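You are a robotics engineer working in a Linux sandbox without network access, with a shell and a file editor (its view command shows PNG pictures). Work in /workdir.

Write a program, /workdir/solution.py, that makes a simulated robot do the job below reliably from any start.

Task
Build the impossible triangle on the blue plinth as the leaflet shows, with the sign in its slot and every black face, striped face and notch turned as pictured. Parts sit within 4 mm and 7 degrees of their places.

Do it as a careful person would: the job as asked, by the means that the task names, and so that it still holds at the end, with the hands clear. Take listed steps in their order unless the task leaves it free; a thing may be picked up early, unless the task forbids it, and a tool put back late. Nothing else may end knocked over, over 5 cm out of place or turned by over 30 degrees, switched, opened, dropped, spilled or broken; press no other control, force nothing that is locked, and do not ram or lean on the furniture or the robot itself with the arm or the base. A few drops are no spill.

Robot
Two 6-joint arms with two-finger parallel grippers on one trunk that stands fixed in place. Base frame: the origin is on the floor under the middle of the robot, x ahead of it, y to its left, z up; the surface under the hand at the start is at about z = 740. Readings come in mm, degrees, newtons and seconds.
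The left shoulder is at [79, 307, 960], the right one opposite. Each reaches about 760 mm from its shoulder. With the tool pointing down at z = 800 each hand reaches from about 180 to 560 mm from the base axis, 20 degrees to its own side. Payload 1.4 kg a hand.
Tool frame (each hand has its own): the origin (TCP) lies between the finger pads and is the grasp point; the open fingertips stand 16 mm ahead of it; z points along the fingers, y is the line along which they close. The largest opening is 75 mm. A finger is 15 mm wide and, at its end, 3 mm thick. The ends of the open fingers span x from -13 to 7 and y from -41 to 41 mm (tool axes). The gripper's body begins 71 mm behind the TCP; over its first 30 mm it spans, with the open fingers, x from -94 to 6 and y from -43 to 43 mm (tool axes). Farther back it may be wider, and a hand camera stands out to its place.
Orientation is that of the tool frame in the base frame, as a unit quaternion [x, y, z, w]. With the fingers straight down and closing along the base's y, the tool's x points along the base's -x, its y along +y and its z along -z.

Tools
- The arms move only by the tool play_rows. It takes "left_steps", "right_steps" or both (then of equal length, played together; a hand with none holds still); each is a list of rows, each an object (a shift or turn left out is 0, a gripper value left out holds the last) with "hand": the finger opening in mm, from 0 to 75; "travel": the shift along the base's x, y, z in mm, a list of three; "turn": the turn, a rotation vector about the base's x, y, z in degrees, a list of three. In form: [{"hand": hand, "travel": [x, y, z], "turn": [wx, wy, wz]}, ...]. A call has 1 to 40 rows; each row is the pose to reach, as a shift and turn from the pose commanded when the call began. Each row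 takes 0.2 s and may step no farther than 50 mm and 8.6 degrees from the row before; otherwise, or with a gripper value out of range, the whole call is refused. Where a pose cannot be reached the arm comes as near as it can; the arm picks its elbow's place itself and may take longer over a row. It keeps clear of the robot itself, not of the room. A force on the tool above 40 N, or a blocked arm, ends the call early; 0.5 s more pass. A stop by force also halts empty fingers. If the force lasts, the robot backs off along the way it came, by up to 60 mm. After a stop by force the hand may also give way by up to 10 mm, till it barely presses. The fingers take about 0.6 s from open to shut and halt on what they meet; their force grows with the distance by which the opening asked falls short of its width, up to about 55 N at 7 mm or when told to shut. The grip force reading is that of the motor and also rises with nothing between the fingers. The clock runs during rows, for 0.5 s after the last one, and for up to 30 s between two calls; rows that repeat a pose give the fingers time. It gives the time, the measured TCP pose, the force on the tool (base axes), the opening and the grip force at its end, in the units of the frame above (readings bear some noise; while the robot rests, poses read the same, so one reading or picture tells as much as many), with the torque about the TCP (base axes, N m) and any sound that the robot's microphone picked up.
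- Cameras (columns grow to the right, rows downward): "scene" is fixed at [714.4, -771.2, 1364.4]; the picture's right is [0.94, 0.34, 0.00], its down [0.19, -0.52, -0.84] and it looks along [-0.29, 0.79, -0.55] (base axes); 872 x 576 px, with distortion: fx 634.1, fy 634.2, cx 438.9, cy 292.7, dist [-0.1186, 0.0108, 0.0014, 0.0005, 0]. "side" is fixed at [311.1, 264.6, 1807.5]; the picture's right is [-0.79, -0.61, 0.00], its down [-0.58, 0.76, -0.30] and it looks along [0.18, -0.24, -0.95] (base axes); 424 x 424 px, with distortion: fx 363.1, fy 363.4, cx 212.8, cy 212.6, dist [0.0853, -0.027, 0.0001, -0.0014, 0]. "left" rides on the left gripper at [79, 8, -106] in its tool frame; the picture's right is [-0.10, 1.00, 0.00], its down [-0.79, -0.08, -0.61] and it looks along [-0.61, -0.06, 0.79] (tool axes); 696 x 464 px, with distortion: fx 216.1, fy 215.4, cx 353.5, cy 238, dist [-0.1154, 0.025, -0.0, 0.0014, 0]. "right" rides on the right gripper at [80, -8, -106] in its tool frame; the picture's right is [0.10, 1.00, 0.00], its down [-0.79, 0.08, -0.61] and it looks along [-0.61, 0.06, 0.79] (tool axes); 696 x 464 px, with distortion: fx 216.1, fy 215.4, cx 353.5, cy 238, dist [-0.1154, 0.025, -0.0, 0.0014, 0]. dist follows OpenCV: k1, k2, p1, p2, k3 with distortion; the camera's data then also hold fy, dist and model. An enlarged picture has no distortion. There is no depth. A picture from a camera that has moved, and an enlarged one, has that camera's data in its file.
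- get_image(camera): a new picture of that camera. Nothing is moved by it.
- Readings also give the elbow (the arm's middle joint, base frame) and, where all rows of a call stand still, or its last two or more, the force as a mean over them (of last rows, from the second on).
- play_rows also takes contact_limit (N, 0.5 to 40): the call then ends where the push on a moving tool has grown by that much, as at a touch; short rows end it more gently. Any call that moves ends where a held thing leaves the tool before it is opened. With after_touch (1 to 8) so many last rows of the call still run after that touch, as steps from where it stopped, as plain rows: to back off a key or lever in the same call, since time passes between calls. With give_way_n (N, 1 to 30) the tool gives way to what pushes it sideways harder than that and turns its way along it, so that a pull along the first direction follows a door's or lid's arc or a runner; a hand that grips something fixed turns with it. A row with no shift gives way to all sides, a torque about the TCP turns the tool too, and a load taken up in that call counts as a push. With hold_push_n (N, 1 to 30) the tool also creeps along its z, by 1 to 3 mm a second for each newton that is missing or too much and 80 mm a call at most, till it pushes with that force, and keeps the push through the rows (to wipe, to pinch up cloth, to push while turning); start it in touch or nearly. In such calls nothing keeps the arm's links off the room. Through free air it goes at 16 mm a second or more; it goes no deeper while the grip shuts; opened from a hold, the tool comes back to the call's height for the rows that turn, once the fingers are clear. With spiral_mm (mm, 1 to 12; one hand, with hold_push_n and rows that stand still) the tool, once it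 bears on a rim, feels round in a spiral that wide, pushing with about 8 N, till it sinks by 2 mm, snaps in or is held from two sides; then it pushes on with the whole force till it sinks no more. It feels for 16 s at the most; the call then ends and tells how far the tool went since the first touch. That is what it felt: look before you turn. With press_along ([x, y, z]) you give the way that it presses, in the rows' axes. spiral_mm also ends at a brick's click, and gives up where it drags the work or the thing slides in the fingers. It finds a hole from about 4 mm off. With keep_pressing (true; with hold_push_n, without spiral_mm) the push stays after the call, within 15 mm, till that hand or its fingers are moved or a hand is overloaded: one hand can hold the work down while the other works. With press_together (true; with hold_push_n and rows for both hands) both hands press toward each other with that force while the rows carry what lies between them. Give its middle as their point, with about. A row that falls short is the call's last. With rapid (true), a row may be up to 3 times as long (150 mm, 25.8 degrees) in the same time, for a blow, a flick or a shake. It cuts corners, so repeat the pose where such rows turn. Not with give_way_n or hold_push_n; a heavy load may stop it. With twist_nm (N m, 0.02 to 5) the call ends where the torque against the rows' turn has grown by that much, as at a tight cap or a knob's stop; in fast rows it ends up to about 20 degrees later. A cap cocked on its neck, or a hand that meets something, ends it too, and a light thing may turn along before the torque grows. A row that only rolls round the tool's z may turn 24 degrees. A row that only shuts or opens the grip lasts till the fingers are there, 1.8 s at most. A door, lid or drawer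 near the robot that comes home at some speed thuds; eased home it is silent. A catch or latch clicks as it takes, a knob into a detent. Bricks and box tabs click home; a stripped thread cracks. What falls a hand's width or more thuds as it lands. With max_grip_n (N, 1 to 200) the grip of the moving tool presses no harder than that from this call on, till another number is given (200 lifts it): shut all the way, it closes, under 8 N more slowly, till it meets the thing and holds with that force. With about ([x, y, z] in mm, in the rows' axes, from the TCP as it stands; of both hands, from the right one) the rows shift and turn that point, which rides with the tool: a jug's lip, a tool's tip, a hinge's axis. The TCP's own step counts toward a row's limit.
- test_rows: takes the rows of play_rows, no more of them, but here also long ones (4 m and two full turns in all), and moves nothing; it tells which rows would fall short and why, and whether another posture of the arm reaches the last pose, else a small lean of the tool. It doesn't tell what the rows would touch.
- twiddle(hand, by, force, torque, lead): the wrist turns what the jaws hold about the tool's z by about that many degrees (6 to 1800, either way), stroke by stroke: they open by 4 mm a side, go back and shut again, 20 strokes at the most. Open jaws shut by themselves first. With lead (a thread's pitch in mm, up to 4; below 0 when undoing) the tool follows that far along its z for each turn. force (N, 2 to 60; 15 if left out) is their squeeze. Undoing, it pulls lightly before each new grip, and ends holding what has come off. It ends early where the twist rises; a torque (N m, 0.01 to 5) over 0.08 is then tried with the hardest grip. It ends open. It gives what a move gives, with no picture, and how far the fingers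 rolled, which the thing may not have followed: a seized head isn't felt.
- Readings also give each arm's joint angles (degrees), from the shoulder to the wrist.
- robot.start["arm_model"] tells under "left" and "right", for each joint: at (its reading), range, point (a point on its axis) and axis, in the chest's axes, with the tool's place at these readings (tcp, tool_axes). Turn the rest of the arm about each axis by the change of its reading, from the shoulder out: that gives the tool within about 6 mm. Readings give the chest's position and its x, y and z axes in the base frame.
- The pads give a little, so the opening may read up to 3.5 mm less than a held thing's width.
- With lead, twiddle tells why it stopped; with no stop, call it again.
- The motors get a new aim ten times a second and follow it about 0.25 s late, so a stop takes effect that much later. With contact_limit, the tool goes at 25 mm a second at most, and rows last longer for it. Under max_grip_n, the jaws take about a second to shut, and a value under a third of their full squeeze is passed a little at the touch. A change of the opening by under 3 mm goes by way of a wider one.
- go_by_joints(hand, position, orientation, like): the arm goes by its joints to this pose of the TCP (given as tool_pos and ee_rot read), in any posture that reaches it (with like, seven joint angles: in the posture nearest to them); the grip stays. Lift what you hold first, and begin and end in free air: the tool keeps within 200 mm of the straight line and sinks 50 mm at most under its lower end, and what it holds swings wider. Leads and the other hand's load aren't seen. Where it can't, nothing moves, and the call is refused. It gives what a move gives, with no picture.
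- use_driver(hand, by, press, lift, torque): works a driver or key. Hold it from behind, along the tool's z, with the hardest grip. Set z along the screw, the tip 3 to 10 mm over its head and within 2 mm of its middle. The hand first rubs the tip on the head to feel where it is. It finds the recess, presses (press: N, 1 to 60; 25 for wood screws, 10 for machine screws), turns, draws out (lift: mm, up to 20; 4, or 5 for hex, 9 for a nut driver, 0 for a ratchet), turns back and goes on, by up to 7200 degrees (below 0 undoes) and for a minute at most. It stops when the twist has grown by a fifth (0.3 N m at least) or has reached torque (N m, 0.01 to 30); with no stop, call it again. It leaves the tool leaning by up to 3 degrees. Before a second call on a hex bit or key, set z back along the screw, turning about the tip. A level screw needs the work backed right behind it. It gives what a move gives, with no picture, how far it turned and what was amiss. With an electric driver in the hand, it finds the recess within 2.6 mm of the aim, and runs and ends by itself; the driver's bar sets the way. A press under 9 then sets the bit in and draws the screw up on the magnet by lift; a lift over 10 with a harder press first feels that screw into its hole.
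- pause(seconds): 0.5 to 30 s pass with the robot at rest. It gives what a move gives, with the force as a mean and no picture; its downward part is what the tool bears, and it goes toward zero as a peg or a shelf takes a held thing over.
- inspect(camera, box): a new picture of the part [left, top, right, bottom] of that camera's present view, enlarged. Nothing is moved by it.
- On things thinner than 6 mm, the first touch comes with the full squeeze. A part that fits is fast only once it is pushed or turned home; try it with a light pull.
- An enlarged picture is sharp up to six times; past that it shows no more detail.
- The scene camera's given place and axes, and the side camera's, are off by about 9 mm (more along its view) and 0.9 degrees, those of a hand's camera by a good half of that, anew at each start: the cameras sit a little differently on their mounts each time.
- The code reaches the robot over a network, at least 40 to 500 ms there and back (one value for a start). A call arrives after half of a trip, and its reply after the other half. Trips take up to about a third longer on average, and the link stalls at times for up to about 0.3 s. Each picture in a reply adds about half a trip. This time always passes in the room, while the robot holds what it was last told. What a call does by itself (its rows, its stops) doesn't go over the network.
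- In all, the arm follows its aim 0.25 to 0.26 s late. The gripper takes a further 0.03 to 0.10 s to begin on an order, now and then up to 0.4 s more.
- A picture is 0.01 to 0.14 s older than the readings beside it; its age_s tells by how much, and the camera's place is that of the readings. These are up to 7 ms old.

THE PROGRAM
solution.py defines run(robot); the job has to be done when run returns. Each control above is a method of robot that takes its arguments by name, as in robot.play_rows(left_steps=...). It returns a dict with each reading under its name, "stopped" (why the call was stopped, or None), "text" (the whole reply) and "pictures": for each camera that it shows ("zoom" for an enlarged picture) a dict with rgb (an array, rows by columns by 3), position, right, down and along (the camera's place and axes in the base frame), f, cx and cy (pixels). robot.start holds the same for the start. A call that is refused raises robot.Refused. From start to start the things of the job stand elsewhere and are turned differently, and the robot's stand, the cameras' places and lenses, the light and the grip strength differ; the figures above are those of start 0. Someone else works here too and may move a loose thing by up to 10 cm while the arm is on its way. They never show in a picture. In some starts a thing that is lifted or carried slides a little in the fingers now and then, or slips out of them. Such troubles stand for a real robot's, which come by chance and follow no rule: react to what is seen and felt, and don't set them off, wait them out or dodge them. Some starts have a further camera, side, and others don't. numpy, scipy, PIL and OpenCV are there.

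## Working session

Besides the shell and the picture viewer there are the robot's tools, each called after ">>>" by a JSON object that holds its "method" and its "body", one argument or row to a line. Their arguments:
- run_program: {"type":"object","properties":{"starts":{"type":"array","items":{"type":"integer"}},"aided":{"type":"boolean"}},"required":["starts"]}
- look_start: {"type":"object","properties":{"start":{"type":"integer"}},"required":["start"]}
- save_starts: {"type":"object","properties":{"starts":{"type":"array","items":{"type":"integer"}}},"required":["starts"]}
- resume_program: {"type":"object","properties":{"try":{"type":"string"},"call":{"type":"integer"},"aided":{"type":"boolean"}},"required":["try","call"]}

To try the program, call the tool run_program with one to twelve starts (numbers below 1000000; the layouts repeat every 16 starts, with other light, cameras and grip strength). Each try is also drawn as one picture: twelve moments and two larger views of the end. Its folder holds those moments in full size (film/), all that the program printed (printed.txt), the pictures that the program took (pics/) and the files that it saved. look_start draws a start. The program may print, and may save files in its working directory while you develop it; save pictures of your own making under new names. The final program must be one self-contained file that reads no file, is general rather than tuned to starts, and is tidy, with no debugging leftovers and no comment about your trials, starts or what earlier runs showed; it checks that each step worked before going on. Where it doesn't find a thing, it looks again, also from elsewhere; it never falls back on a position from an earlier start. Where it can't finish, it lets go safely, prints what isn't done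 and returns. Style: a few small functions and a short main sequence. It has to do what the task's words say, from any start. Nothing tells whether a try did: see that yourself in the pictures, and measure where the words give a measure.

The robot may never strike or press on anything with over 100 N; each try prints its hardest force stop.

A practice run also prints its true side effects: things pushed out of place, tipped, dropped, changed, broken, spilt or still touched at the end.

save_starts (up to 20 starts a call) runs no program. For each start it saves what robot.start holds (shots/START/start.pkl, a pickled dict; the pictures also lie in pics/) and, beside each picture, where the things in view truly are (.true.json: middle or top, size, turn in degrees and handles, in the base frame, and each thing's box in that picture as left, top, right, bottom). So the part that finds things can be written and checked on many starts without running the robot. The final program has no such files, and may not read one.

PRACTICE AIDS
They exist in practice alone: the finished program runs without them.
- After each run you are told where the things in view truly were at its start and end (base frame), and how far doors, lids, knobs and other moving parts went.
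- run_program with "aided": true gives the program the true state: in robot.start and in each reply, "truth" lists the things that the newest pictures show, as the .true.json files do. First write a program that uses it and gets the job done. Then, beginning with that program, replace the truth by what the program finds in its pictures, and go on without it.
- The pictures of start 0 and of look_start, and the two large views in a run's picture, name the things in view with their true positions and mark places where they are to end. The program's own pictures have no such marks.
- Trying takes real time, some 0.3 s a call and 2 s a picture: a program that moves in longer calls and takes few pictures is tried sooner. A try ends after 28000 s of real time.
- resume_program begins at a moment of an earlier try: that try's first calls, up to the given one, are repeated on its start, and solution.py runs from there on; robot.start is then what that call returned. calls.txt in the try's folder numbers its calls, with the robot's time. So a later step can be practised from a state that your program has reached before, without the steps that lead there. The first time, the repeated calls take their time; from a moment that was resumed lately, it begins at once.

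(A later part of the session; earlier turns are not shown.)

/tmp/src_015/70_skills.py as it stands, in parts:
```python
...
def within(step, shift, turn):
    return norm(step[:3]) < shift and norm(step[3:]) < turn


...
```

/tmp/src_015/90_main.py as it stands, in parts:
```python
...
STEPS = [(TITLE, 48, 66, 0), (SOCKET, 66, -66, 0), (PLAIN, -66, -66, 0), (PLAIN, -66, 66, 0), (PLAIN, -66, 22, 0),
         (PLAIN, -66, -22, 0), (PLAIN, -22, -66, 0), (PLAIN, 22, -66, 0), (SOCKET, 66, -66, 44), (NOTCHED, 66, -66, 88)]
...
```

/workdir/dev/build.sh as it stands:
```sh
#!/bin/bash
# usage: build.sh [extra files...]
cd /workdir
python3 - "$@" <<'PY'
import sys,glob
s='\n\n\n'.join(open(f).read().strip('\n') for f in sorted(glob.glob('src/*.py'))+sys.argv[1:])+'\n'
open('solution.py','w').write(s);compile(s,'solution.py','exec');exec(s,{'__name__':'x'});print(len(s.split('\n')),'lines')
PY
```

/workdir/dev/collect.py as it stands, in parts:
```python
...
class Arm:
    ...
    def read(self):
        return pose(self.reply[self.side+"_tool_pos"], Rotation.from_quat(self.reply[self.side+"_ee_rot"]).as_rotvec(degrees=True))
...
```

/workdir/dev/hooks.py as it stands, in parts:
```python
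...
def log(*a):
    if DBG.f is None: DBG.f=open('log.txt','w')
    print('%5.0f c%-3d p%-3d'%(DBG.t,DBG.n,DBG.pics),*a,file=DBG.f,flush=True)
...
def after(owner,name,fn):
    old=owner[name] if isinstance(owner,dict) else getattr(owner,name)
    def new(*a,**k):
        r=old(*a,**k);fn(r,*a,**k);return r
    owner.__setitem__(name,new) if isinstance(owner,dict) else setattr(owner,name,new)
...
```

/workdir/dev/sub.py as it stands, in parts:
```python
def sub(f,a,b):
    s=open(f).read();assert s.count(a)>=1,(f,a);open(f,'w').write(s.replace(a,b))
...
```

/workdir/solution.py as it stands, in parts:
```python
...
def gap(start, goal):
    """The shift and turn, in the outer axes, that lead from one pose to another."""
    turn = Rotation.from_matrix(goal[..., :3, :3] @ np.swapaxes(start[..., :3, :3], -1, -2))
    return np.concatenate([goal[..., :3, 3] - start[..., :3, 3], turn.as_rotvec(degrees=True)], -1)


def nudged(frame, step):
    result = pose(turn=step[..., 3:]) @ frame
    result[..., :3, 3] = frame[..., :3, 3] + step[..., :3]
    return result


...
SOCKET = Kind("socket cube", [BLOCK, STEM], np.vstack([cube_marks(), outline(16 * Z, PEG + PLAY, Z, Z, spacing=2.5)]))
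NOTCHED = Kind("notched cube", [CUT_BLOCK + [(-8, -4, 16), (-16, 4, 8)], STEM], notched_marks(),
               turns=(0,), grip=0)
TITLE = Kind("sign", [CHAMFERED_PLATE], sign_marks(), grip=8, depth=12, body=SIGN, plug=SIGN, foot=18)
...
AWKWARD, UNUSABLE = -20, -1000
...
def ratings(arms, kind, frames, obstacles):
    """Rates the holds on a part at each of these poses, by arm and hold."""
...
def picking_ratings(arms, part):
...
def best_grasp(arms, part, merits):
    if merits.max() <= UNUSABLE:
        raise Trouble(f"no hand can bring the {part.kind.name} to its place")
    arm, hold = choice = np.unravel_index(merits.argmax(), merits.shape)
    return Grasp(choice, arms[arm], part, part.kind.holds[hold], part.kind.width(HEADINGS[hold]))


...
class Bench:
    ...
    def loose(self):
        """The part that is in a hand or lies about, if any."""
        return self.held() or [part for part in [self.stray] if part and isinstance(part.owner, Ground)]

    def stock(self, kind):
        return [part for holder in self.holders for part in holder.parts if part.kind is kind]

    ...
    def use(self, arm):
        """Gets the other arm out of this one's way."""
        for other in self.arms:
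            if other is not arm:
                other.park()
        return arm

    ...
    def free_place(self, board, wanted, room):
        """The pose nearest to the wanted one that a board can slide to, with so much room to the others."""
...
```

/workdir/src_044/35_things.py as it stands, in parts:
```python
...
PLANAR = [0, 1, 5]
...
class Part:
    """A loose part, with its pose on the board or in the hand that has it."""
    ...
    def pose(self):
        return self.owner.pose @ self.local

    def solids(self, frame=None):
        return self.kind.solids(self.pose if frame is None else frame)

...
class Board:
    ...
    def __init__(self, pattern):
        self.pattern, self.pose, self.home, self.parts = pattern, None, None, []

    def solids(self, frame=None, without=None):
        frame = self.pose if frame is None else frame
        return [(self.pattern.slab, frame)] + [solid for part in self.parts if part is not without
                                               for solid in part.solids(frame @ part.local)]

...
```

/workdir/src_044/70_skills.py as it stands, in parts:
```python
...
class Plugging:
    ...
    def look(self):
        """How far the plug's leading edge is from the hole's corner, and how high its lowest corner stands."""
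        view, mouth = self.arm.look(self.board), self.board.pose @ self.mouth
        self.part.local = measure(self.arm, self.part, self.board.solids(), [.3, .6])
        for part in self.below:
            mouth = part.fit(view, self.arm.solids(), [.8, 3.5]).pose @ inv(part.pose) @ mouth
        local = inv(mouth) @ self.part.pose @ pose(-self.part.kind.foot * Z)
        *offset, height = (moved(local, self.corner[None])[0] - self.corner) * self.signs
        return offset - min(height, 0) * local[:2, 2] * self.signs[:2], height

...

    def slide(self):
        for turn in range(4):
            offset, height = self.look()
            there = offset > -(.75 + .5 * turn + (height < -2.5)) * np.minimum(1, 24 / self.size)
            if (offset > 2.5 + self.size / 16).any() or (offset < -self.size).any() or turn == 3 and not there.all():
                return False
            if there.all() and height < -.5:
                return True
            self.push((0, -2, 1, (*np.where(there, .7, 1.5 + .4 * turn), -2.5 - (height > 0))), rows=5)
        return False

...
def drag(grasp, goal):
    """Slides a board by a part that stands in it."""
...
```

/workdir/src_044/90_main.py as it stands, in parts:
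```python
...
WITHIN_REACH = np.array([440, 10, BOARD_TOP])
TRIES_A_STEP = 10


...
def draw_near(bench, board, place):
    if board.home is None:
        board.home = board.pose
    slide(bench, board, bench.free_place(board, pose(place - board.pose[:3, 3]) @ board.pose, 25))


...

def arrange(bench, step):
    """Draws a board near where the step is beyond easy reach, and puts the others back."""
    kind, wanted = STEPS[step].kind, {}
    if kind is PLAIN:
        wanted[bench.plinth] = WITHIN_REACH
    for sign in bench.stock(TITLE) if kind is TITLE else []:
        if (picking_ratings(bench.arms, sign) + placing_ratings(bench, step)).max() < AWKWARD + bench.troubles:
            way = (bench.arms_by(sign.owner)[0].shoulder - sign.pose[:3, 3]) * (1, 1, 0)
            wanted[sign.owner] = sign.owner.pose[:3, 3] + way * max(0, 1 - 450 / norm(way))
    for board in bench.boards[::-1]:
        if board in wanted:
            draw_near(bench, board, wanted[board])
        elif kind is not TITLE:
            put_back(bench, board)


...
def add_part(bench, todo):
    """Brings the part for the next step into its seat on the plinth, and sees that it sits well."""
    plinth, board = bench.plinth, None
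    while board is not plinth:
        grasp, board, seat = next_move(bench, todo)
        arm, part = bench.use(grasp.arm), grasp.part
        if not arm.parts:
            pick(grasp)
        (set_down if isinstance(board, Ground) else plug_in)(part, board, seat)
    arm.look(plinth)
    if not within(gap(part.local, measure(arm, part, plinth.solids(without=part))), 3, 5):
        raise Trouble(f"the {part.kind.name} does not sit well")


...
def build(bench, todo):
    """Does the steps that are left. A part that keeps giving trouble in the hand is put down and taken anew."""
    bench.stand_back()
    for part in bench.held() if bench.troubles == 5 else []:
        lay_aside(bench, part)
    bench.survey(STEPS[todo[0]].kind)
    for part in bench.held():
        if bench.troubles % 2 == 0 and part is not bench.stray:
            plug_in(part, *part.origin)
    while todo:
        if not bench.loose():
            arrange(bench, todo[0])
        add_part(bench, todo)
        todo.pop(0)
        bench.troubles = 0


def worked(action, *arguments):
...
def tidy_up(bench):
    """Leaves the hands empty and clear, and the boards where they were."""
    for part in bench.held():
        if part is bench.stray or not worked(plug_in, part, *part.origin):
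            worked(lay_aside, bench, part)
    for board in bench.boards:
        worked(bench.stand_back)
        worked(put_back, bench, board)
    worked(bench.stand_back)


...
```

View /workdir/view/a.png

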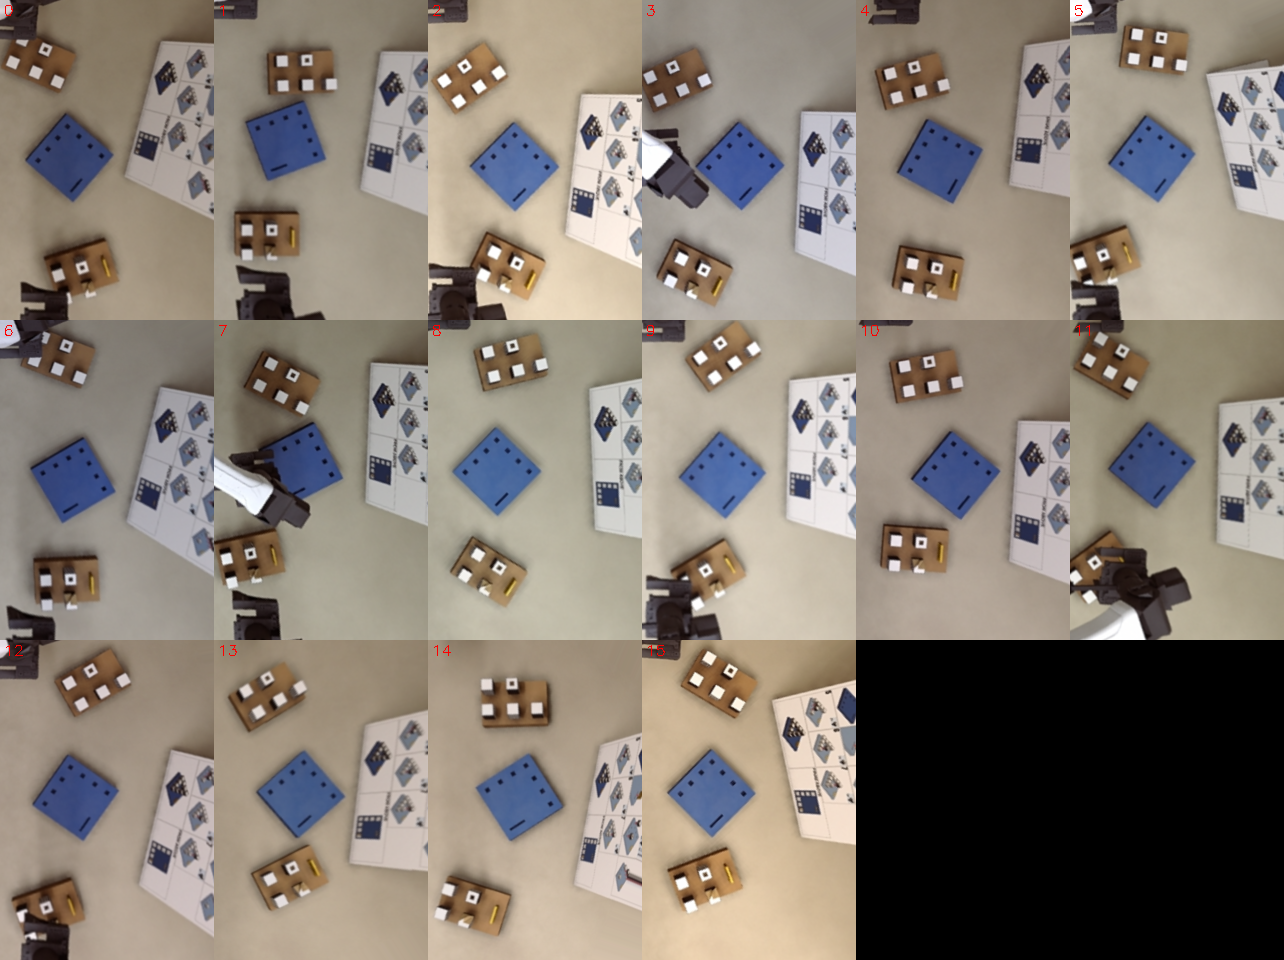

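```bash
cd /workdir && timeout 560 python3 dev/replay.py 044_start9000 999 | tail -1; sed -E 's/ +/ /g; s/\[ /[/g' /tmp/replay/log.txt > /tmp/l.txt; grep -E 'LOCATED plinth|dragged|PRINT Tr' /tmp/l.txt | cut -c1-130; grep -B9 -m1 'dragged plinth' /tmp/l.txt | grep 'meas board' | cut -c1-90; grep -m1 'meas board plinth' /tmp/l.txt; awk '/dragged plinth/{n++} n>=2' /tmp/l.txt | grep -E 'meas board plinth (look|plug_in|add_part)|GRASP|WAY|PRINT Tr' | sed 's/meas board plinth//' | cut -c1-70 | head -40; awk '/dragged plinth/{n++} n<1' /tmp/l.txt | grep -E 'meas board plinth (plug_in|add_part|take_hold)' | sed 's/meas board plinth//' | cut -c1-70
```

```text
ran to end, robot time 0.0 real 49 cpu 49
 7 c6 p4 LOCATED plinth [494.8 20.1 -135.1]
 102 c86 p51 PRINT Trouble: the socket cube is not as it should be worked build add_part plug_in slide look measure
 106 c89 p53 LOCATED plinth [474.8 1.0 -134.7]
 0 c134 p79 dragged plinth [2.7 1.2 0.0 0.0 0.0 1.3] [437.3 8.8]
 0 c359 p204 dragged plinth [2.9 -1.8 0.0 0.0 0.0 -0.5] [468.7 2.3]
 149 c127 p77 meas board plinth take_hold [470.6 -0.6 -133.9]
 151 c129 p78 meas board plinth drag [457.3 0.7 -134.9]
 153 c131 p79 meas board plinth drag [437.3 8.8 -135.2]
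 38 c31 p19 meas board plinth plug_in [494.8 20.1 -135.1]
 0 c359 p204 GRASP socket cube left merit -9.4 head 90 lean 25 w 32.0 
 414 c373 p211  plug_in [468.7 2.3 -133.3]
 0 c383 p216 WAY [1 -1] outward -1
 425 c384 p217  look [465.2 3.3 -132.7]
 428 c387 p219  look [461.8 -0.6 -133.2]
 431 c390 p221  look [461.8 -1.2 -133.2]
 434 c393 p223  look [465.2 1.2 -133.8]
 439 c397 p225  add_part [466.2 1.7 -133.8]
 440 c398 p226 GRASP notched cube right merit -11.2 head 180 lean 30 w
 454 c412 p233  plug_in [466.2 1.7 -133.8]
 0 c420 p237 WAY [1 1] outward -1
 464 c421 p238  look [466.6 -0.2 -134.5]
 467 c424 p240  look [467.4 -1.8 -134.6]
 470 c427 p242  look [467.5 -0.8 -134.6]
 473 c430 p244  look [466.2 1.6 -133.7]
 477 c434 p246  add_part [465.7 2.4 -133.7]
 38 c31 p19  plug_in [494.8 20.1 -135.1]
 62 c52 p31  add_part [488.8 17.9 -136.7]
 79 c66 p39  plug_in [488.8 17.9 -136.7]
 114 c96 p59  plug_in [474.8 1.0 -134.7]
 136 c116 p71  add_part [471.6 0.5 -133.9]
 141 c120 p73  take_hold [471.6 0.5 -133.9]
 149 c127 p77  take_hold [470.6 -0.6 -133.9]
```

```bash
cd /workdir && python3 - <<'E'
exec(open('dev/sub.py').read())
sub('src/35_things.py','''        self.pattern, self.pose, self.home, self.parts = pattern, None, None, []
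''','''        self.pattern, self.pose, self.parts = pattern, None, []
        self.slid_from, self.creep = None, np.zeros(6)

    @property
    def home(self):
        """Where it stood before a hand slid it, or made it creep by plugging parts in."""
        return nudged(self.pose, -self.creep) if self.slid_from is None else self.slid_from
''')
sub('src/70_skills.py','''        view, mouth = self.arm.look(self.board), self.board.pose @ self.mouth
''','''        before, view, mouth = self.board.pose, self.arm.look(self.board), self.board.pose @ self.mouth
        self.board.creep += gap(before, self.board.pose)
''')
s=open('src/90_main.py').read()
i,j=s.index('def slide('),s.index('def arrange(')
s=s[:i]+'''def slide(bench, board, wanted, room):
    """Slides a board by a cube, a socket cube if it has one, unless a tower stands on that."""
    cubes = [part for part in board.parts if part.kind is not TITLE]
    handles = [part for part in cubes if part.kind is SOCKET] or cubes[:1]
    goal = bench.free_place(board, wanted, room)
    for handle in handles if len(handles) == 1 and not within(gap(board.pose, goal), *NEAR_ENOUGH) else []:
        there = ratings(bench.arms, handle.kind, [goal @ handle.local], board.solids(goal, without=handle))[0]
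        merits = picking_ratings(bench.arms, handle) + there
        if merits.max() > 2 * AWKWARD:
            grasp, board.slid_from = best_grasp(bench.arms, handle, merits), board.home
            bench.use(grasp.arm)
            drag(grasp, goal)


def put_back(bench, board):
    if board.pose is not None:
        if not within(gap(board.pose, board.home), *NEAR_ENOUGH):
            slide(bench, board, board.home, 0)
        board.slid_from, board.creep = None, gap(board.home, board.pose)


'''+s[j:]
open('src/90_main.py','w').write(s)
sub('src/90_main.py','draw_near(bench, board, wanted[board])','slide(bench, board, pose(wanted[board] - board.pose[:3, 3]) @ board.pose, 25)')
sub('src/90_main.py','TRIES_A_STEP = 10\n','NEAR_ENOUGH = 25, 20\nTRIES_A_STEP = 10\n')
sub('src/90_main.py','''        if not bench.loose():
            arrange(bench, todo[0])
        add_part''','''        add_part''')
sub('src/90_main.py','''    while board is not plinth:
''','''    while board is not plinth:
        if not bench.loose():
            arrange(bench, todo[0])
''')
E
sed -n 1,50p src/90_main.py; grep -n 'home' dev/*.py | cut -c1-120; cat dev/M; cat > dev/last.py <<'E'
class LS: once=False
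_build=build
def build(bench,todo):
    if len(todo)>1:
        for k,s in STEPS[:9]: Part(k,bench.plinth,s)
        todo[:]=[9]
    _build(bench,todo)
def _cr(r,s,k):
    if not LS.once:
        LS.once=True;s.stock(NOTCHED)[0].owner.creep+=[-20,0,0,0,0,-4]
after(Bench,'survey',_cr)
after(globals(),'put_back',lambda r,b,bd:log('CREEP',bd.pattern.name,bd.creep[PLANAR]))
TRIES_A_STEP=5
E
dev/build.sh dev/hooks.py dev/last.py dev/resume.py; sed -i 's/^after(Bench,.__init__.,_cams)//' solution.py
```

```text
# ---------------------------------------------------------------- the job

WITHIN_REACH = np.array([440, 10, BOARD_TOP])
NEAR_ENOUGH = 25, 20
TRIES_A_STEP = 10


def slide(bench, board, wanted, room):
    """Slides a board by a cube, a socket cube if it has one, unless a tower stands on that."""
    cubes = [part for part in board.parts if part.kind is not TITLE]
    handles = [part for part in cubes if part.kind is SOCKET] or cubes[:1]
    goal = bench.free_place(board, wanted, room)
    for handle in handles if len(handles) == 1 and not within(gap(board.pose, goal), *NEAR_ENOUGH) else []:
        there = ratings(bench.arms, handle.kind, [goal @ handle.local], board.solids(goal, without=handle))[0]
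        merits = picking_ratings(bench.arms, handle) + there
        if merits.max() > 2 * AWKWARD:
            grasp, board.slid_from = best_grasp(bench.arms, handle, merits), board.home
            bench.use(grasp.arm)
            drag(grasp, goal)


def put_back(bench, board):
    if board.pose is not None:
        if not within(gap(board.pose, board.home), *NEAR_ENOUGH):
            slide(bench, board, board.home, 0)
        board.slid_from, board.creep = None, gap(board.home, board.pose)


def arrange(bench, step):
    """Draws a board near where the step is beyond easy reach, and puts the others back."""
    kind, wanted = STEPS[step].kind, {}
    if kind is PLAIN:
        wanted[bench.plinth] = WITHIN_REACH
    for sign in bench.stock(TITLE) if kind is TITLE else []:
        if (picking_ratings(bench.arms, sign) + placing_ratings(bench, step)).max() < AWKWARD + bench.troubles:
            way = (bench.arms_by(sign.owner)[0].shoulder - sign.pose[:3, 3]) * (1, 1, 0)
            wanted[sign.owner] = sign.owner.pose[:3, 3] + way * max(0, 1 - 450 / norm(way))
    for board in bench.boards[::-1]:
        if board in wanted:
            slide(bench, board, pose(wanted[board] - board.pose[:3, 3]) @ board.pose, 25)
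        elif kind is not TITLE:
            put_back(bench, board)


def next_move(bench, todo):
    """Plans the next move of the step's part; one that lies where it can't be grasped is pushed clear."""
    step = STEPS[todo[0]]
    parts = bench.loose() or bench.plinth.parts_at(step.seat) or bench.stock(step.kind)
    if not parts:
        raise Trouble(f"no {step.kind.name} is to be seen")
dev/collect.py:19:        a=Arm(robot,side);home=a.aim
#!/bin/bash
# summary of mock runs
for s in "$@"; do echo -n "$s: "; grep -E "GRASP|DETOUR|PRINT [TrN][rao]|Error" /tmp/mock$s/log.txt | sed -E 's/.*GRASP (..).* (l|r)[a-z]+ merit -([0-9]+).*lean ([0-9]+).*/\1\2\3\/\4/; s/.*DETOUR.*/D/; s/.*ran to end.*cpu/cpu/; s/.*PRINT Trouble: (.{20}).*/[\1]/' | tr '\n' ' '; echo; done
1503 lines
```

```bash
cd /workdir && python3 - <<'E'
exec(open('dev/sub.py').read())
s=open('src/90_main.py').read()
i,j=s.index('def slide('),s.index('def arrange(')
s=s[:i]+'''def slide(bench, board, wanted, room):
    """Slides a board by a cube, a socket cube if it has one, unless a tower stands on that."""
    cubes = [part for part in board.parts if part.kind is not TITLE]
    handles = [part for part in cubes if part.kind is SOCKET] or cubes[:1]
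    goal = bench.free_place(board, wanted, room)
    if len(handles) != 1 or within(gap(board.pose, goal), *NEAR_ENOUGH):
        return
    handle = handles[0]
    there = ratings(bench.arms, handle.kind, [goal @ handle.local], board.solids(goal, without=handle))[0]
    merits = picking_ratings(bench.arms, handle) + there
    if merits.max() > 2 * AWKWARD:
        grasp, board.slid_from = best_grasp(bench.arms, handle, merits), board.home
        bench.use(grasp.arm)
        drag(grasp, goal)


def put_back(bench, board):
    if not within(gap(board.pose, board.home), *NEAR_ENOUGH):
        slide(bench, board, board.home, 0)
    board.slid_from, board.creep = None, gap(board.home, board.pose)


'''+s[j:]
open('src/90_main.py','w').write(s)
sub('src/90_main.py','''        worked(bench.stand_back)
        worked(put_back, bench, board)
''','''        worked(bench.stand_back)
        if board.pose is not None:
            worked(put_back, bench, board)
''')
sub('src/70_skills.py','''        before, view, mouth = self.board.pose, self.arm.look(self.board), self.board.pose @ self.mouth
''','''        before = self.board.pose
        view, mouth = self.arm.look(self.board), self.board.pose @ self.mouth
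''')
E
dev/build.sh dev/hooks.py dev/last.py dev/resume.py; sed -i 's/^after(Bench,.__init__.,_cams)//' solution.py; grep -c _cams solution.py
```

```text
1506 lines
1
```

>>> {"method": "resume_program", "body": {
  "try": "044_start9005",
  "call": 402
}}

```text
start 9005: the program ran to its end; ended at 1016 s after 113 calls; force stops 0; side effects: none; picture: runs/046_start9005/film.png
truly, at the start (base frame, mm): plinth middle [559.0, 19.0, 752.0], turned -139.0 degrees; plain cube middle [419.0, 246.0, 779.0], turned -60.0 degrees; socket cube middle [512.0, -197.0, 779.0], turned 26.0 degrees; plain cube middle [383.0, 306.0, 779.0], turned 30.0 degrees; plain cube middle [449.0, -229.0, 779.0], turned -64.0 degrees; plain cube middle [479.0, 281.0, 779.0], turned 30.0 degrees; plain cube middle [480.0, -291.0, 779.0], turned -64.0 degrees; plain cube middle [537.0, 315.0, 779.0], turned -60.0 degrees; socket cube middle [444.0, 341.0, 779.0], turned -60.0 degrees; notched cube middle [543.0, -260.0, 779.0], turned -64.0 degrees; title sign middle [587.0, -199.0, 768.0], turned -64.0 degrees; cube holder middle [460.0, 310.0, 752.0], turned -60.0 degrees; sign holder middle [526.0, -230.0, 752.0], turned -64.0 degrees
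truly, at the end (base frame, mm): plinth middle [549.0, 21.0, 752.0], turned -139.0 degrees; plain cube middle [555.0, 115.0, 779.0], turned -139.0 degrees; socket cube middle [456.0, 27.0, 823.0], turned 40.0 degrees; plain cube middle [613.0, 49.0, 779.0], turned 40.0 degrees; plain cube middle [489.0, 56.0, 779.0], turned 41.0 degrees; plain cube middle [584.0, 82.0, 779.0], turned 41.0 degrees; plain cube middle [522.0, 85.0, 779.0], turned 41.0 degrees; plain cube middle [642.0, 15.0, 779.0], turned -139.0 degrees; socket cube middle [456.0, 27.0, 779.0], turned -139.0 degrees; notched cube middle [456.0, 27.0, 867.0], turned -140.0 degrees; title sign middle [557.0, -60.0, 768.0], turned 41.0 degrees; cube holder middle [459.0, 310.0, 752.0], turned -60.0 degrees; sign holder middle [540.0, -227.0, 752.0], turned -63.0 degrees
The triangle is built.
ran to end, robot time 1015.3 real 311 cpu 24
```

```bash
cd /workdir && dev/L 045_start9005 'CREEP holder .[^0]|GRASP|DETOUR|dragged|PRINT'
```

```text
grep: /workdir/runs/045_start9005/log.txt: No such file or directory
```

```bash
cd /workdir && dev/L 046_start9005 'CREEP holder .[^0]|GRASP|DETOUR|dragged|PRINT'; dev/build.sh && cp solution.py final_d.py && rm -rf src_047 && cp -r src src_047; grep -nE 'DBG|open\(|pickle|truth|log\(|imwrite|time\.' solution.py; awk 'length>120' solution.py | wc -l
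```

```text
 826 c17 p12 CREEP holder [-20.0 0.0 -4.0]
 826 c17 p12 CREEP holder [0.0 0.0 0.0]
 826 c17 p12 GRASP notched cube right merit -24.9 head 90 lean 35 w 32.0 
 826 c17 p12 DETOUR holder [456.8 -289.5 792.0] peg [-0.0 -0.0 -1.0]
 890 c46 p28 GRASP notched cube right merit -11.2 head 180 lean 30 w 32.0 
 924 c62 p35 dragged holder [1.6 -1.2 0.0 0.0 0.0 -1.2] [523.2 -228.1]
 924 c62 p35 CREEP holder [-1.6 1.2 1.2]
 924 c62 p35 CREEP holder [0.0 0.0 0.0]
 924 c62 p35 GRASP notched cube right merit -12.1 head 180 lean 35 w 32.0 
 1015 c110 p63 CREEP holder [0.0 0.0 0.0]
 1015 c110 p63 CREEP holder [-1.6 1.2 1.2]
 1015 c110 p63 PRINT The triangle is built.
 1015 c110 p63 PRINT ran to end, robot time 1015.3 real 311 cpu 24
1386 lines
0
```

>>> {"method": "run_program", "body": {
  "starts": [9012,9013,9014,9015,9016,9017,9018,9019,9020,9021,9022,9023]
}}

```text
start 9012: the program ran to its end; ended at 739 s after 434 calls; force stops 0; side effects: none; picture: runs/047_start9012/film.png
truly, at the start (base frame, mm): plinth middle [535.0, 12.0, 752.0], turned -119.0 degrees; plain cube middle [395.0, 196.0, 779.0], turned -75.0 degrees; socket cube middle [509.0, -286.0, 779.0], turned -11.0 degrees; plain cube middle [377.0, 264.0, 779.0], turned 15.0 degrees; plain cube middle [440.0, -273.0, 779.0], turned -101.0 degrees; plain cube middle [462.0, 215.0, 779.0], turned 15.0 degrees; plain cube middle [427.0, -342.0, 779.0], turned -101.0 degrees; plain cube middle [527.0, 232.0, 779.0], turned -75.0 degrees; socket cube middle [444.0, 282.0, 779.0], turned -75.0 degrees; notched cube middle [496.0, -355.0, 779.0], turned -101.0 degrees; title sign middle [569.0, -333.0, 768.0], turned -101.0 degrees; cube holder middle [451.0, 248.0, 752.0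], turned -75.0 degrees; sign holder middle [501.0, -320.0, 752.0], turned -101.0 degrees
truly, at the end (base frame, mm): plinth middle [533.0, 11.0, 752.0], turned -117.0 degrees; plain cube middle [542.0, 80.0, 779.0], turned -117.0 degrees; socket cube middle [444.0, -18.0, 823.0], turned 63.0 degrees; plain cube middle [503.0, 100.0, 779.0], turned 63.0 degrees; plain cube middle [483.0, 60.0, 779.0], turned -118.0 degrees; plain cube middle [621.0, 41.0, 779.0], turned 63.0 degrees; plain cube middle [464.0, 21.0, 779.0], turned -117.0 degrees; plain cube middle [582.0, 60.0, 779.0], turned -117.0 degrees; socket cube middle [444.0, -18.0, 779.0], turned -117.0 degrees; notched cube middle [444.0, -18.0, 867.0], turned -117.0 degrees; title sign middle [570.0, -61.0, 768.0], turned -117.0 degrees; sign holder middle [496.0, -320.0, 752.0], turned -102.0 degrees; cube holder middle [451.0, 248.0, 752.0], turned -75.0 degrees
The triangle is built.

start 9013: the program ran to its end; ended at 646 s after 427 calls; force stops 0; side effects: none; picture: runs/047_start9013/film.png
truly, at the start (base frame, mm): plinth middle [542.0, 1.0, 752.0], turned -128.0 degrees; plain cube middle [479.0, 301.0, 779.0], turned -98.0 degrees; socket cube middle [387.0, -259.0, 779.0], turned 20.0 degrees; plain cube middle [489.0, 370.0, 779.0], turned -8.0 degrees; plain cube middle [321.0, -283.0, 779.0], turned -70.0 degrees; plain cube middle [548.0, 291.0, 779.0], turned -8.0 degrees; plain cube middle [344.0, -349.0, 779.0], turned -70.0 degrees; plain cube middle [614.0, 281.0, 779.0], turned -98.0 degrees; socket cube middle [558.0, 360.0, 779.0], turned -98.0 degrees; notched cube middle [410.0, -325.0, 779.0], turned -70.0 degrees; title sign middle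 [462.0, -270.0, 768.0], turned -70.0 degrees; sign holder middle [397.0, -293.0, 752.0], turned -70.0 degrees; cube holder middle [551.0, 326.0, 752.0], turned -98.0 degrees
truly, at the end (base frame, mm): plinth middle [534.0, 4.0, 752.0], turned -127.0 degrees; plain cube middle [556.0, 70.0, 779.0], turned -127.0 degrees; socket cube middle [442.0, -9.0, 779.0], turned 53.0 degrees; plain cube middle [626.0, 18.0, 779.0], turned -127.0 degrees; plain cube middle [494.0, 61.0, 779.0], turned 52.0 degrees; plain cube middle [521.0, 97.0, 779.0], turned 53.0 degrees; plain cube middle [468.0, 26.0, 779.0], turned 54.0 degrees; plain cube middle [591.0, 44.0, 779.0], turned -127.0 degrees; socket cube middle [442.0, -9.0, 823.0], turned -126.0 degrees; notched cube middle [441.0, -9.0, 867.0], turned -126.0 degrees; title sign middle [558.0, -74.0, 768.0], turned 53.0 degrees; sign holder middle [394.0, -295.0, 752.0], turned -71.0 degrees; cube holder middle [548.0, 326.0, 752.0], turned -98.0 degrees
The triangle is built.

start 9014: the program ran to its end; ended at 818 s after 444 calls; force stops 0; side effects: none; picture: runs/047_start9014/film.png
truly, at the start (base frame, mm): plinth middle [522.0, -6.0, 752.0], turned -150.0 degrees; plain cube middle [402.0, 350.0, 779.0], turned -111.0 degrees; socket cube middle [504.0, -271.0, 779.0], turned 3.0 degrees; plain cube middle [427.0, 415.0, 779.0], turned -21.0 degrees; plain cube middle [434.0, -274.0, 779.0], turned -87.0 degrees; plain cube middle [467.0, 325.0, 779.0], turned -21.0 degrees; plain cube middle [437.0, -344.0, 779.0], turned -87.0 degrees; plain cube middle [529.0, 301.0, 779.0], turned -111.0 degrees; socket cube middle [492.0, 390.0, 779.0], turned -111.0 degrees; notched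 cube middle [507.0, -341.0, 779.0], turned -87.0 degrees; title sign middle [572.0, -303.0, 768.0], turned -87.0 degrees; cube holder middle [478.0, 358.0, 752.0], turned -111.0 degrees; sign holder middle [503.0, -306.0, 752.0], turned -87.0 degrees
truly, at the end (base frame, mm): plinth middle [515.0, -3.0, 752.0], turned -149.0 degrees; plain cube middle [537.0, 87.0, 779.0], turned -149.0 degrees; socket cube middle [425.0, 19.0, 779.0], turned 31.0 degrees; plain cube middle [560.0, 50.0, 779.0], turned -150.0 degrees; plain cube middle [462.0, 41.0, 779.0], turned -149.0 degrees; plain cube middle [499.0, 65.0, 779.0], turned 31.0 degrees; plain cube middle [606.0, -26.0, 779.0], turned 32.0 degrees; plain cube middle [583.0, 12.0, 779.0], turned -150.0 degrees; socket cube middle [424.0, 19.0, 823.0], turned -149.0 degrees; notched cube middle [425.0, 18.0, 867.0], turned -149.0 degrees; title sign middle [508.0, -85.0, 768.0], turned 31.0 degrees; cube holder middle [477.0, 358.0, 752.0], turned -111.0 degrees; sign holder middle [501.0, -306.0, 752.0], turned -92.0 degrees
The triangle is built.

start 9015: the program ran to its end; ended at 819 s after 449 calls; force stops 0; side effects: none; picture: runs/047_start9015/film.png
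truly, at the start (base frame, mm): plinth middle [548.0, 52.0, 752.0], turned -153.0 degrees; plain cube middle [418.0, 292.0, 779.0], turned -118.0 degrees; socket cube middle [389.0, -189.0, 779.0], turned 12.0 degrees; plain cube middle [451.0, 354.0, 779.0], turned -28.0 degrees; plain cube middle [321.0, -204.0, 779.0], turned -78.0 degrees; plain cube middle [480.0, 259.0, 779.0], turned -28.0 degrees; plain cube middle [336.0, -273.0, 779.0], turned -78.0 degrees; plain cube middle [539.0, 228.0, 779.0], turned -118.0 degrees; socket cube middle [512.0, 321.0, 779.0], turned -118.0 degrees; notched cube middle [404.0, -258.0, 779.0], turned -78.0 degrees; title sign middle [462.0, -209.0, 768.0], turned -78.0 degrees; sign holder middle [394.0, -224.0, 752.0], turned -78.0 degrees; cube holder middle [494.0, 291.0, 752.0], turned -118.0 degrees
truly, at the end (base frame, mm): plinth middle [543.0, 57.0, 752.0], turned -153.0 degrees; plain cube middle [571.0, 146.0, 779.0], turned -153.0 degrees; socket cube middle [454.0, 85.0, 823.0], turned 28.0 degrees; plain cube middle [592.0, 107.0, 779.0], turned -153.0 degrees; plain cube middle [532.0, 126.0, 779.0], turned 27.0 degrees; plain cube middle [632.0, 29.0, 779.0], turned -153.0 degrees; plain cube middle [493.0, 106.0, 779.0], turned 27.0 degrees; plain cube middle [612.0, 68.0, 779.0], turned -153.0 degrees; socket cube middle [454.0, 86.0, 779.0], turned -152.0 degrees; notched cube middle [454.0, 85.0, 867.0], turned -151.0 degrees; title sign middle [531.0, -24.0, 768.0], turned -153.0 degrees; sign holder middle [392.0, -222.0, 752.0], turned -78.0 degrees; cube holder middle [494.0, 291.0, 752.0], turned -118.0 degrees
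The triangle is built.

start 9016: the program ran to its end; ended at 626 s after 423 calls; force stops 0; side effects: none; picture: runs/047_start9016/film.png
truly, at the start (base frame, mm): plinth middle [497.0, 22.0, 752.0], turned -135.0 degrees; plain cube middle [483.0, 292.0, 779.0], turned -77.0 degrees; socket cube middle [491.0, -246.0, 779.0], turned -33.0 degrees; plain cube middle [468.0, 360.0, 779.0], turned 13.0 degrees; plain cube middle [432.0, -208.0, 779.0], turned -123.0 degrees; plain cube middle [552.0, 308.0, 779.0], turned 13.0 degrees; plain cube middle [394.0, -267.0, 779.0], turned -123.0 degrees; plain cube middle [617.0, 323.0, 779.0], turned -77.0 degrees; socket cube middle [536.0, 376.0, 779.0], turned -77.0 degrees; notched cube middle [453.0, -305.0, 779.0], turned -123.0 degrees; title sign middle [528.0, -312.0, 768.0], turned -123.0 degrees; sign holder middle [470.0, -275.0, 752.0], turned -123.0 degrees; cube holder middle [542.0, 341.0, 752.0], turned -77.0 degrees
truly, at the end (base frame, mm): plinth middle [490.0, 27.0, 752.0], turned -136.0 degrees; plain cube middle [523.0, 88.0, 779.0], turned -136.0 degrees; socket cube middle [397.0, 29.0, 779.0], turned 44.0 degrees; plain cube middle [492.0, 120.0, 779.0], turned 44.0 degrees; plain cube middle [583.0, 24.0, 779.0], turned -136.0 degrees; plain cube middle [460.0, 89.0, 779.0], turned 44.0 degrees; plain cube middle [428.0, 59.0, 779.0], turned -136.0 degrees; plain cube middle [553.0, 56.0, 779.0], turned -137.0 degrees; socket cube middle [397.0, 29.0, 823.0], turned -137.0 degrees; notched cube middle [396.0, 29.0, 867.0], turned -137.0 degrees; title sign middle [501.0, -54.0, 768.0], turned -136.0 degrees; sign holder middle [470.0, -275.0, 752.0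], turned -123.0 degrees; cube holder middle [541.0, 341.0, 752.0], turned -77.0 degrees
The triangle is built.

start 9017: the program ran to its end; ended at 665 s after 428 calls; force stops 0; side effects: none; picture: runs/047_start9017/film.png
truly, at the start (base frame, mm): plinth middle [533.0, 17.0, 752.0], turned -131.0 degrees; plain cube middle [499.0, 304.0, 779.0], turned -53.0 degrees; socket cube middle [477.0, -248.0, 779.0], turned 32.0 degrees; plain cube middle [457.0, 360.0, 779.0], turned 37.0 degrees; plain cube middle [417.0, -285.0, 779.0], turned -58.0 degrees; plain cube middle [555.0, 346.0, 779.0], turned 37.0 degrees; plain cube middle [454.0, -344.0, 779.0], turned -58.0 degrees; plain cube middle [608.0, 386.0, 779.0], turned -53.0 degrees; socket cube middle [513.0, 402.0, 779.0], turned -53.0 degrees; notched cube middle [513.0, -307.0, 779.0], turned -58.0 degrees; title sign middle [552.0, -242.0, 768.0], turned -58.0 degrees; cube holder middle [532.0, 373.0, 752.0], turned -53.0 degrees; sign holder middle [493.0, -279.0, 752.0], turned -58.0 degrees
truly, at the end (base frame, mm): plinth middle [530.0, 21.0, 752.0], turned -131.0 degrees; plain cube middle [557.0, 86.0, 779.0], turned -131.0 degrees; socket cube middle [437.0, 15.0, 779.0], turned 49.0 degrees; plain cube middle [524.0, 115.0, 779.0], turned 49.0 degrees; plain cube middle [466.0, 48.0, 779.0], turned 48.0 degrees; plain cube middle [590.0, 57.0, 779.0], turned 48.0 degrees; plain cube middle [495.0, 81.0, 779.0], turned 48.0 degrees; plain cube middle [623.0, 28.0, 779.0], turned -131.0 degrees; socket cube middle [437.0, 15.0, 823.0], turned -132.0 degrees; notched cube middle [437.0, 15.0, 867.0], turned -132.0 degrees; title sign middle [548.0,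 -58.0, 768.0], turned 49.0 degrees; sign holder middle [490.0, -283.0, 752.0], turned -60.0 degrees; cube holder middle [531.0, 372.0, 752.0], turned -53.0 degrees
The triangle is built.

start 9018: the program ran to its end; ended at 766 s after 428 calls; force stops 0; side effects: none; picture: runs/047_start9018/film.png
truly, at the start (base frame, mm): plinth middle [583.0, 16.0, 752.0], turned -129.0 degrees; plain cube middle [433.0, 260.0, 779.0], turned -80.0 degrees; socket cube middle [466.0, -166.0, 779.0], turned -4.0 degrees; plain cube middle [421.0, 329.0, 779.0], turned 10.0 degrees; plain cube middle [396.0, -160.0, 779.0], turned -94.0 degrees; plain cube middle [502.0, 272.0, 779.0], turned 10.0 degrees; plain cube middle [391.0, -230.0, 779.0], turned -94.0 degrees; plain cube middle [568.0, 284.0, 779.0], turned -80.0 degrees; socket cube middle [490.0, 341.0, 779.0], turned -80.0 degrees; notched cube middle [461.0, -235.0, 779.0], turned -94.0 degrees; title sign middle [530.0, -206.0, 768.0], turned -94.0 degrees; cube holder middle [494.0, 306.0, 752.0], turned -80.0 degrees; sign holder middle [461.0, -200.0, 752.0], turned -94.0 degrees
truly, at the end (base frame, mm): plinth middle [576.0, 21.0, 752.0], turned -127.0 degrees; plain cube middle [597.0, 87.0, 779.0], turned -127.0 degrees; socket cube middle [483.0, 8.0, 823.0], turned 54.0 degrees; plain cube middle [562.0, 113.0, 779.0], turned 53.0 degrees; plain cube middle [536.0, 78.0, 779.0], turned -127.0 degrees; plain cube middle [633.0, 61.0, 779.0], turned 53.0 degrees; plain cube middle [509.0, 43.0, 779.0], turned -127.0 degrees; plain cube middle [668.0, 34.0, 779.0], turned -127.0 degrees; socket cube middle [483.0, 8.0, 779.0], turned -127.0 degrees; notched cube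 middle [483.0, 8.0, 867.0], turned -126.0 degrees; title sign middle [600.0, -57.0, 768.0], turned -127.0 degrees; cube holder middle [493.0, 306.0, 752.0], turned -80.0 degrees; sign holder middle [458.0, -202.0, 752.0], turned -95.0 degrees
The triangle is built.

start 9019: the program ran to its end; ended at 639 s after 426 calls; force stops 0; side effects: none; picture: runs/047_start9019/film.png
truly, at the start (base frame, mm): plinth middle [549.0, 48.0, 752.0], turned -129.0 degrees; plain cube middle [348.0, 348.0, 779.0], turned -119.0 degrees; socket cube middle [371.0, -229.0, 779.0], turned 37.0 degrees; plain cube middle [382.0, 409.0, 779.0], turned -29.0 degrees; plain cube middle [315.0, -271.0, 779.0], turned -53.0 degrees; plain cube middle [410.0, 314.0, 779.0], turned -29.0 degrees; plain cube middle [357.0, -327.0, 779.0], turned -53.0 degrees; plain cube middle [468.0, 282.0, 779.0], turned -119.0 degrees; socket cube middle [444.0, 375.0, 779.0], turned -119.0 degrees; notched cube middle [413.0, -285.0, 779.0], turned -53.0 degrees; title sign middle [445.0, -216.0, 768.0], turned -53.0 degrees; sign holder middle [390.0, -258.0, 752.0], turned -53.0 degrees; cube holder middle [425.0, 346.0, 752.0], turned -119.0 degrees
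truly, at the end (base frame, mm): plinth middle [541.0, 57.0, 752.0], turned -128.0 degrees; plain cube middle [530.0, 149.0, 779.0], turned -129.0 degrees; socket cube middle [448.0, 46.0, 779.0], turned 52.0 degrees; plain cube middle [564.0, 122.0, 779.0], turned -129.0 degrees; plain cube middle [475.0, 80.0, 779.0], turned 52.0 degrees; plain cube middle [599.0, 95.0, 779.0], turned -130.0 degrees; plain cube middle [503.0, 115.0, 779.0], turned 51.0 degrees; plain cube middle [633.0, 67.0, 779.0], turned -129.0 degrees; socket cube middle [448.0, 46.0, 823.0], turned -128.0 degrees; notched cube middle [448.0, 45.0, 867.0], turned -128.0 degrees; title sign middle [563.0, -22.0, 768.0], turned 52.0 degrees; cube holder middle [424.0, 345.0, 752.0], turned -119.0 degrees; sign holder middle [389.0, -261.0, 752.0], turned -52.0 degrees
The triangle is built.

start 9020: the program ran to its end; ended at 597 s after 406 calls; force stops 0; side effects: none; picture: runs/047_start9020/film.png
truly, at the start (base frame, mm): plinth middle [520.0, 9.0, 752.0], turned -125.0 degrees; plain cube middle [528.0, 287.0, 779.0], turned -60.0 degrees; socket cube middle [431.0, -292.0, 779.0], turned 20.0 degrees; plain cube middle [493.0, 347.0, 779.0], turned 30.0 degrees; plain cube middle [365.0, -316.0, 779.0], turned -70.0 degrees; plain cube middle [589.0, 322.0, 779.0], turned 30.0 degrees; plain cube middle [388.0, -382.0, 779.0], turned -70.0 degrees; plain cube middle [647.0, 356.0, 779.0], turned -60.0 degrees; socket cube middle [554.0, 382.0, 779.0], turned -60.0 degrees; notched cube middle [454.0, -358.0, 779.0], turned -70.0 degrees; title sign middle [505.0, -303.0, 768.0], turned -70.0 degrees; cube holder middle [569.0, 351.0, 752.0], turned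 -60.0 degrees; sign holder middle [440.0, -326.0, 752.0], turned -70.0 degrees
truly, at the end (base frame, mm): plinth middle [514.0, 13.0, 752.0], turned -125.0 degrees; plain cube middle [534.0, 79.0, 779.0], turned -125.0 degrees; socket cube middle [423.0, -3.0, 779.0], turned 55.0 degrees; plain cube middle [498.0, 105.0, 779.0], turned 55.0 degrees; plain cube middle [473.0, 68.0, 779.0], turned 54.0 degrees; plain cube middle [570.0, 54.0, 779.0], turned 54.0 degrees; plain cube middle [448.0, 32.0, 779.0], turned 55.0 degrees; plain cube middle [606.0, 28.0, 779.0], turned -126.0 degrees; socket cube middle [423.0, -3.0, 823.0], turned -126.0 degrees; notched cube middle [422.0, -4.0, 867.0], turned -126.0 degrees; title sign middle [541.0, -65.0, 768.0], turned 55.0 degrees; sign holder middle [440.0, -326.0, 752.0], turned -70.0 degrees; cube holder middle [568.0, 351.0, 752.0], turned -60.0 degrees
The triangle is built.

start 9021: the program ran to its end; ended at 1856 s after 995 calls; force stops 0; side effects: none; picture: runs/047_start9021/film.png
truly, at the start (base frame, mm): plinth middle [559.0, 19.0, 752.0], turned -139.0 degrees; plain cube middle [419.0, 246.0, 779.0], turned -60.0 degrees; socket cube middle [512.0, -197.0, 779.0], turned 26.0 degrees; plain cube middle [383.0, 306.0, 779.0], turned 30.0 degrees; plain cube middle [449.0, -229.0, 779.0], turned -64.0 degrees; plain cube middle [479.0, 281.0, 779.0], turned 30.0 degrees; plain cube middle [480.0, -291.0, 779.0], turned -64.0 degrees; plain cube middle [537.0, 315.0, 779.0], turned -60.0 degrees; socket cube middle [444.0, 341.0, 779.0], turned -60.0 degrees; notched cube middle [543.0, -260.0, 779.0], turned -64.0 degrees; title sign middle [587.0, -199.0, 768.0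], turned -64.0 degrees; cube holder middle [460.0, 310.0, 752.0], turned -60.0 degrees
truly, at the end (base frame, mm): plinth middle [429.0, -352.0, 765.0], turned -162.0 degrees; plain cube middle [472.0, -266.0, 781.0], turned -162.0 degrees; socket cube middle [260.0, -99.0, 756.0], turned 12.0 degrees; plain cube middle [485.0, -307.0, 785.0], turned 18.0 degrees; plain cube middle [388.0, -293.0, 788.0], turned 18.0 degrees; plain cube middle [500.0, -350.0, 789.0], turned 18.0 degrees; plain cube middle [430.0, -279.0, 785.0], turned 18.0 degrees; plain cube middle [513.0, -390.0, 793.0], turned -162.0 degrees; socket cube middle [347.0, -308.0, 791.0], turned -162.0 degrees; notched cube middle [321.0, -67.0, 764.0], turned 94.0 degrees; title sign middle [405.0, -427.0, 790.0], turned 18.0 degrees; sign holder middle [419.0, -507.0, 752.0], turned -97.0 degrees; cube holder middle [459.0, 310.0, 752.0], turned -60.0 degrees
Trouble: the notched cube is not as it should be
Trouble: the notched cube does not go in
Trouble: the right arm does not reach far enough
Trouble: the plinth is not where it was
Trouble: the right arm does not reach far enough
Trouble: the right arm was stopped: out of reach
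Trouble: no hand gets at the notched cube
Trouble: the notched cube does not go in
Trouble: the notched cube does not go in
Trouble: the notched cube does not go in
Trouble: the notched cube does not go in
Not done: notched cube

start 9022: the program ran to its end; ended at 666 s after 404 calls; force stops 0; side effects: none; picture: runs/047_start9022/film.png
truly, at the start (base frame, mm): plinth middle [565.0, 1.0, 752.0], turned -147.0 degrees; plain cube middle [485.0, 237.0, 779.0], turned -88.0 degrees; socket cube middle [441.0, -283.0, 779.0], turned -18.0 degrees; plain cube middle [483.0, 307.0, 779.0], turned 2.0 degrees; plain cube middle [375.0, -262.0, 779.0], turned -108.0 degrees; plain cube middle [555.0, 239.0, 779.0], turned 2.0 degrees; plain cube middle [353.0, -328.0, 779.0], turned -108.0 degrees; plain cube middle [622.0, 241.0, 779.0], turned -88.0 degrees; socket cube middle [553.0, 309.0, 779.0], turned -88.0 degrees; notched cube middle [420.0, -349.0, 779.0], turned -108.0 degrees; title sign middle [494.0, -336.0, 768.0], turned -108.0 degrees; sign holder middle [429.0, -316.0, 752.0], turned -108.0 degrees; cube holder middle [552.0, 274.0, 752.0], turned -88.0 degrees
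truly, at the end (base frame, mm): plinth middle [565.0, 6.0, 752.0], turned -147.0 degrees; plain cube middle [608.0, 60.0, 779.0], turned -147.0 degrees; socket cube middle [473.0, 26.0, 779.0], turned 32.0 degrees; plain cube middle [585.0, 97.0, 779.0], turned 32.0 degrees; plain cube middle [655.0, -14.0, 779.0], turned -147.0 degrees; plain cube middle [548.0, 73.0, 779.0], turned 33.0 degrees; plain cube middle [511.0, 50.0, 779.0], turned -148.0 degrees; plain cube middle [632.0, 23.0, 779.0], turned -148.0 degrees; socket cube middle [473.0, 26.0, 823.0], turned -148.0 degrees; notched cube middle [474.0, 26.0, 867.0], turned -148.0 degrees; title sign middle [560.0, -76.0, 768.0], turned -147.0 degrees; sign holder middle [428.0, -315.0, 752.0], turned -108.0 degrees; cube holder middle [551.0, 274.0, 752.0], turned -88.0 degrees
The triangle is built.

start 9023: the program ran to its end; ended at 873 s after 535 calls; force stops 0; side effects: none; picture: runs/047_start9023/film.png
truly, at the start (base frame, mm): plinth middle [509.0, 21.0, 752.0], turned -135.0 degrees; plain cube middle [456.0, 351.0, 779.0], turned -121.0 degrees; socket cube middle [479.0, -201.0, 779.0], turned 21.0 degrees; plain cube middle [492.0, 411.0, 779.0], turned -31.0 degrees; plain cube middle [413.0, -226.0, 779.0], turned -69.0 degrees; plain cube middle [516.0, 315.0, 779.0], turned -31.0 degrees; plain cube middle [438.0, -291.0, 779.0], turned -69.0 degrees; plain cube middle [573.0, 280.0, 779.0], turned -121.0 degrees; socket cube middle [552.0, 375.0, 779.0], turned -121.0 degrees; notched cube middle [503.0, -267.0, 779.0], turned -69.0 degrees; title sign middle [554.0, -210.0, 768.0], turned -69.0 degrees; cube holder middle [532.0, 346.0, 752.0],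 turned -121.0 degrees; sign holder middle [489.0, -235.0, 752.0], turned -69.0 degrees
truly, at the end (base frame, mm): plinth middle [509.0, 29.0, 752.0], turned -134.0 degrees; plain cube middle [508.0, 122.0, 779.0], turned -134.0 degrees; socket cube middle [416.0, 28.0, 779.0], turned 46.0 degrees; plain cube middle [571.0, 61.0, 779.0], turned -135.0 degrees; plain cube middle [447.0, 60.0, 779.0], turned 46.0 degrees; plain cube middle [539.0, 92.0, 779.0], turned -134.0 degrees; plain cube middle [477.0, 91.0, 779.0], turned 46.0 degrees; plain cube middle [602.0, 30.0, 779.0], turned -136.0 degrees; socket cube middle [416.0, 28.0, 823.0], turned -134.0 degrees; notched cube middle [416.0, 27.0, 867.0], turned -134.0 degrees; title sign middle [523.0, -52.0, 768.0], turned 45.0 degrees; sign holder middle [483.0, -238.0, 752.0], turned -71.0 degrees; cube holder middle [530.0, 346.0, 752.0], turned -121.0 degrees
The triangle is built.
```

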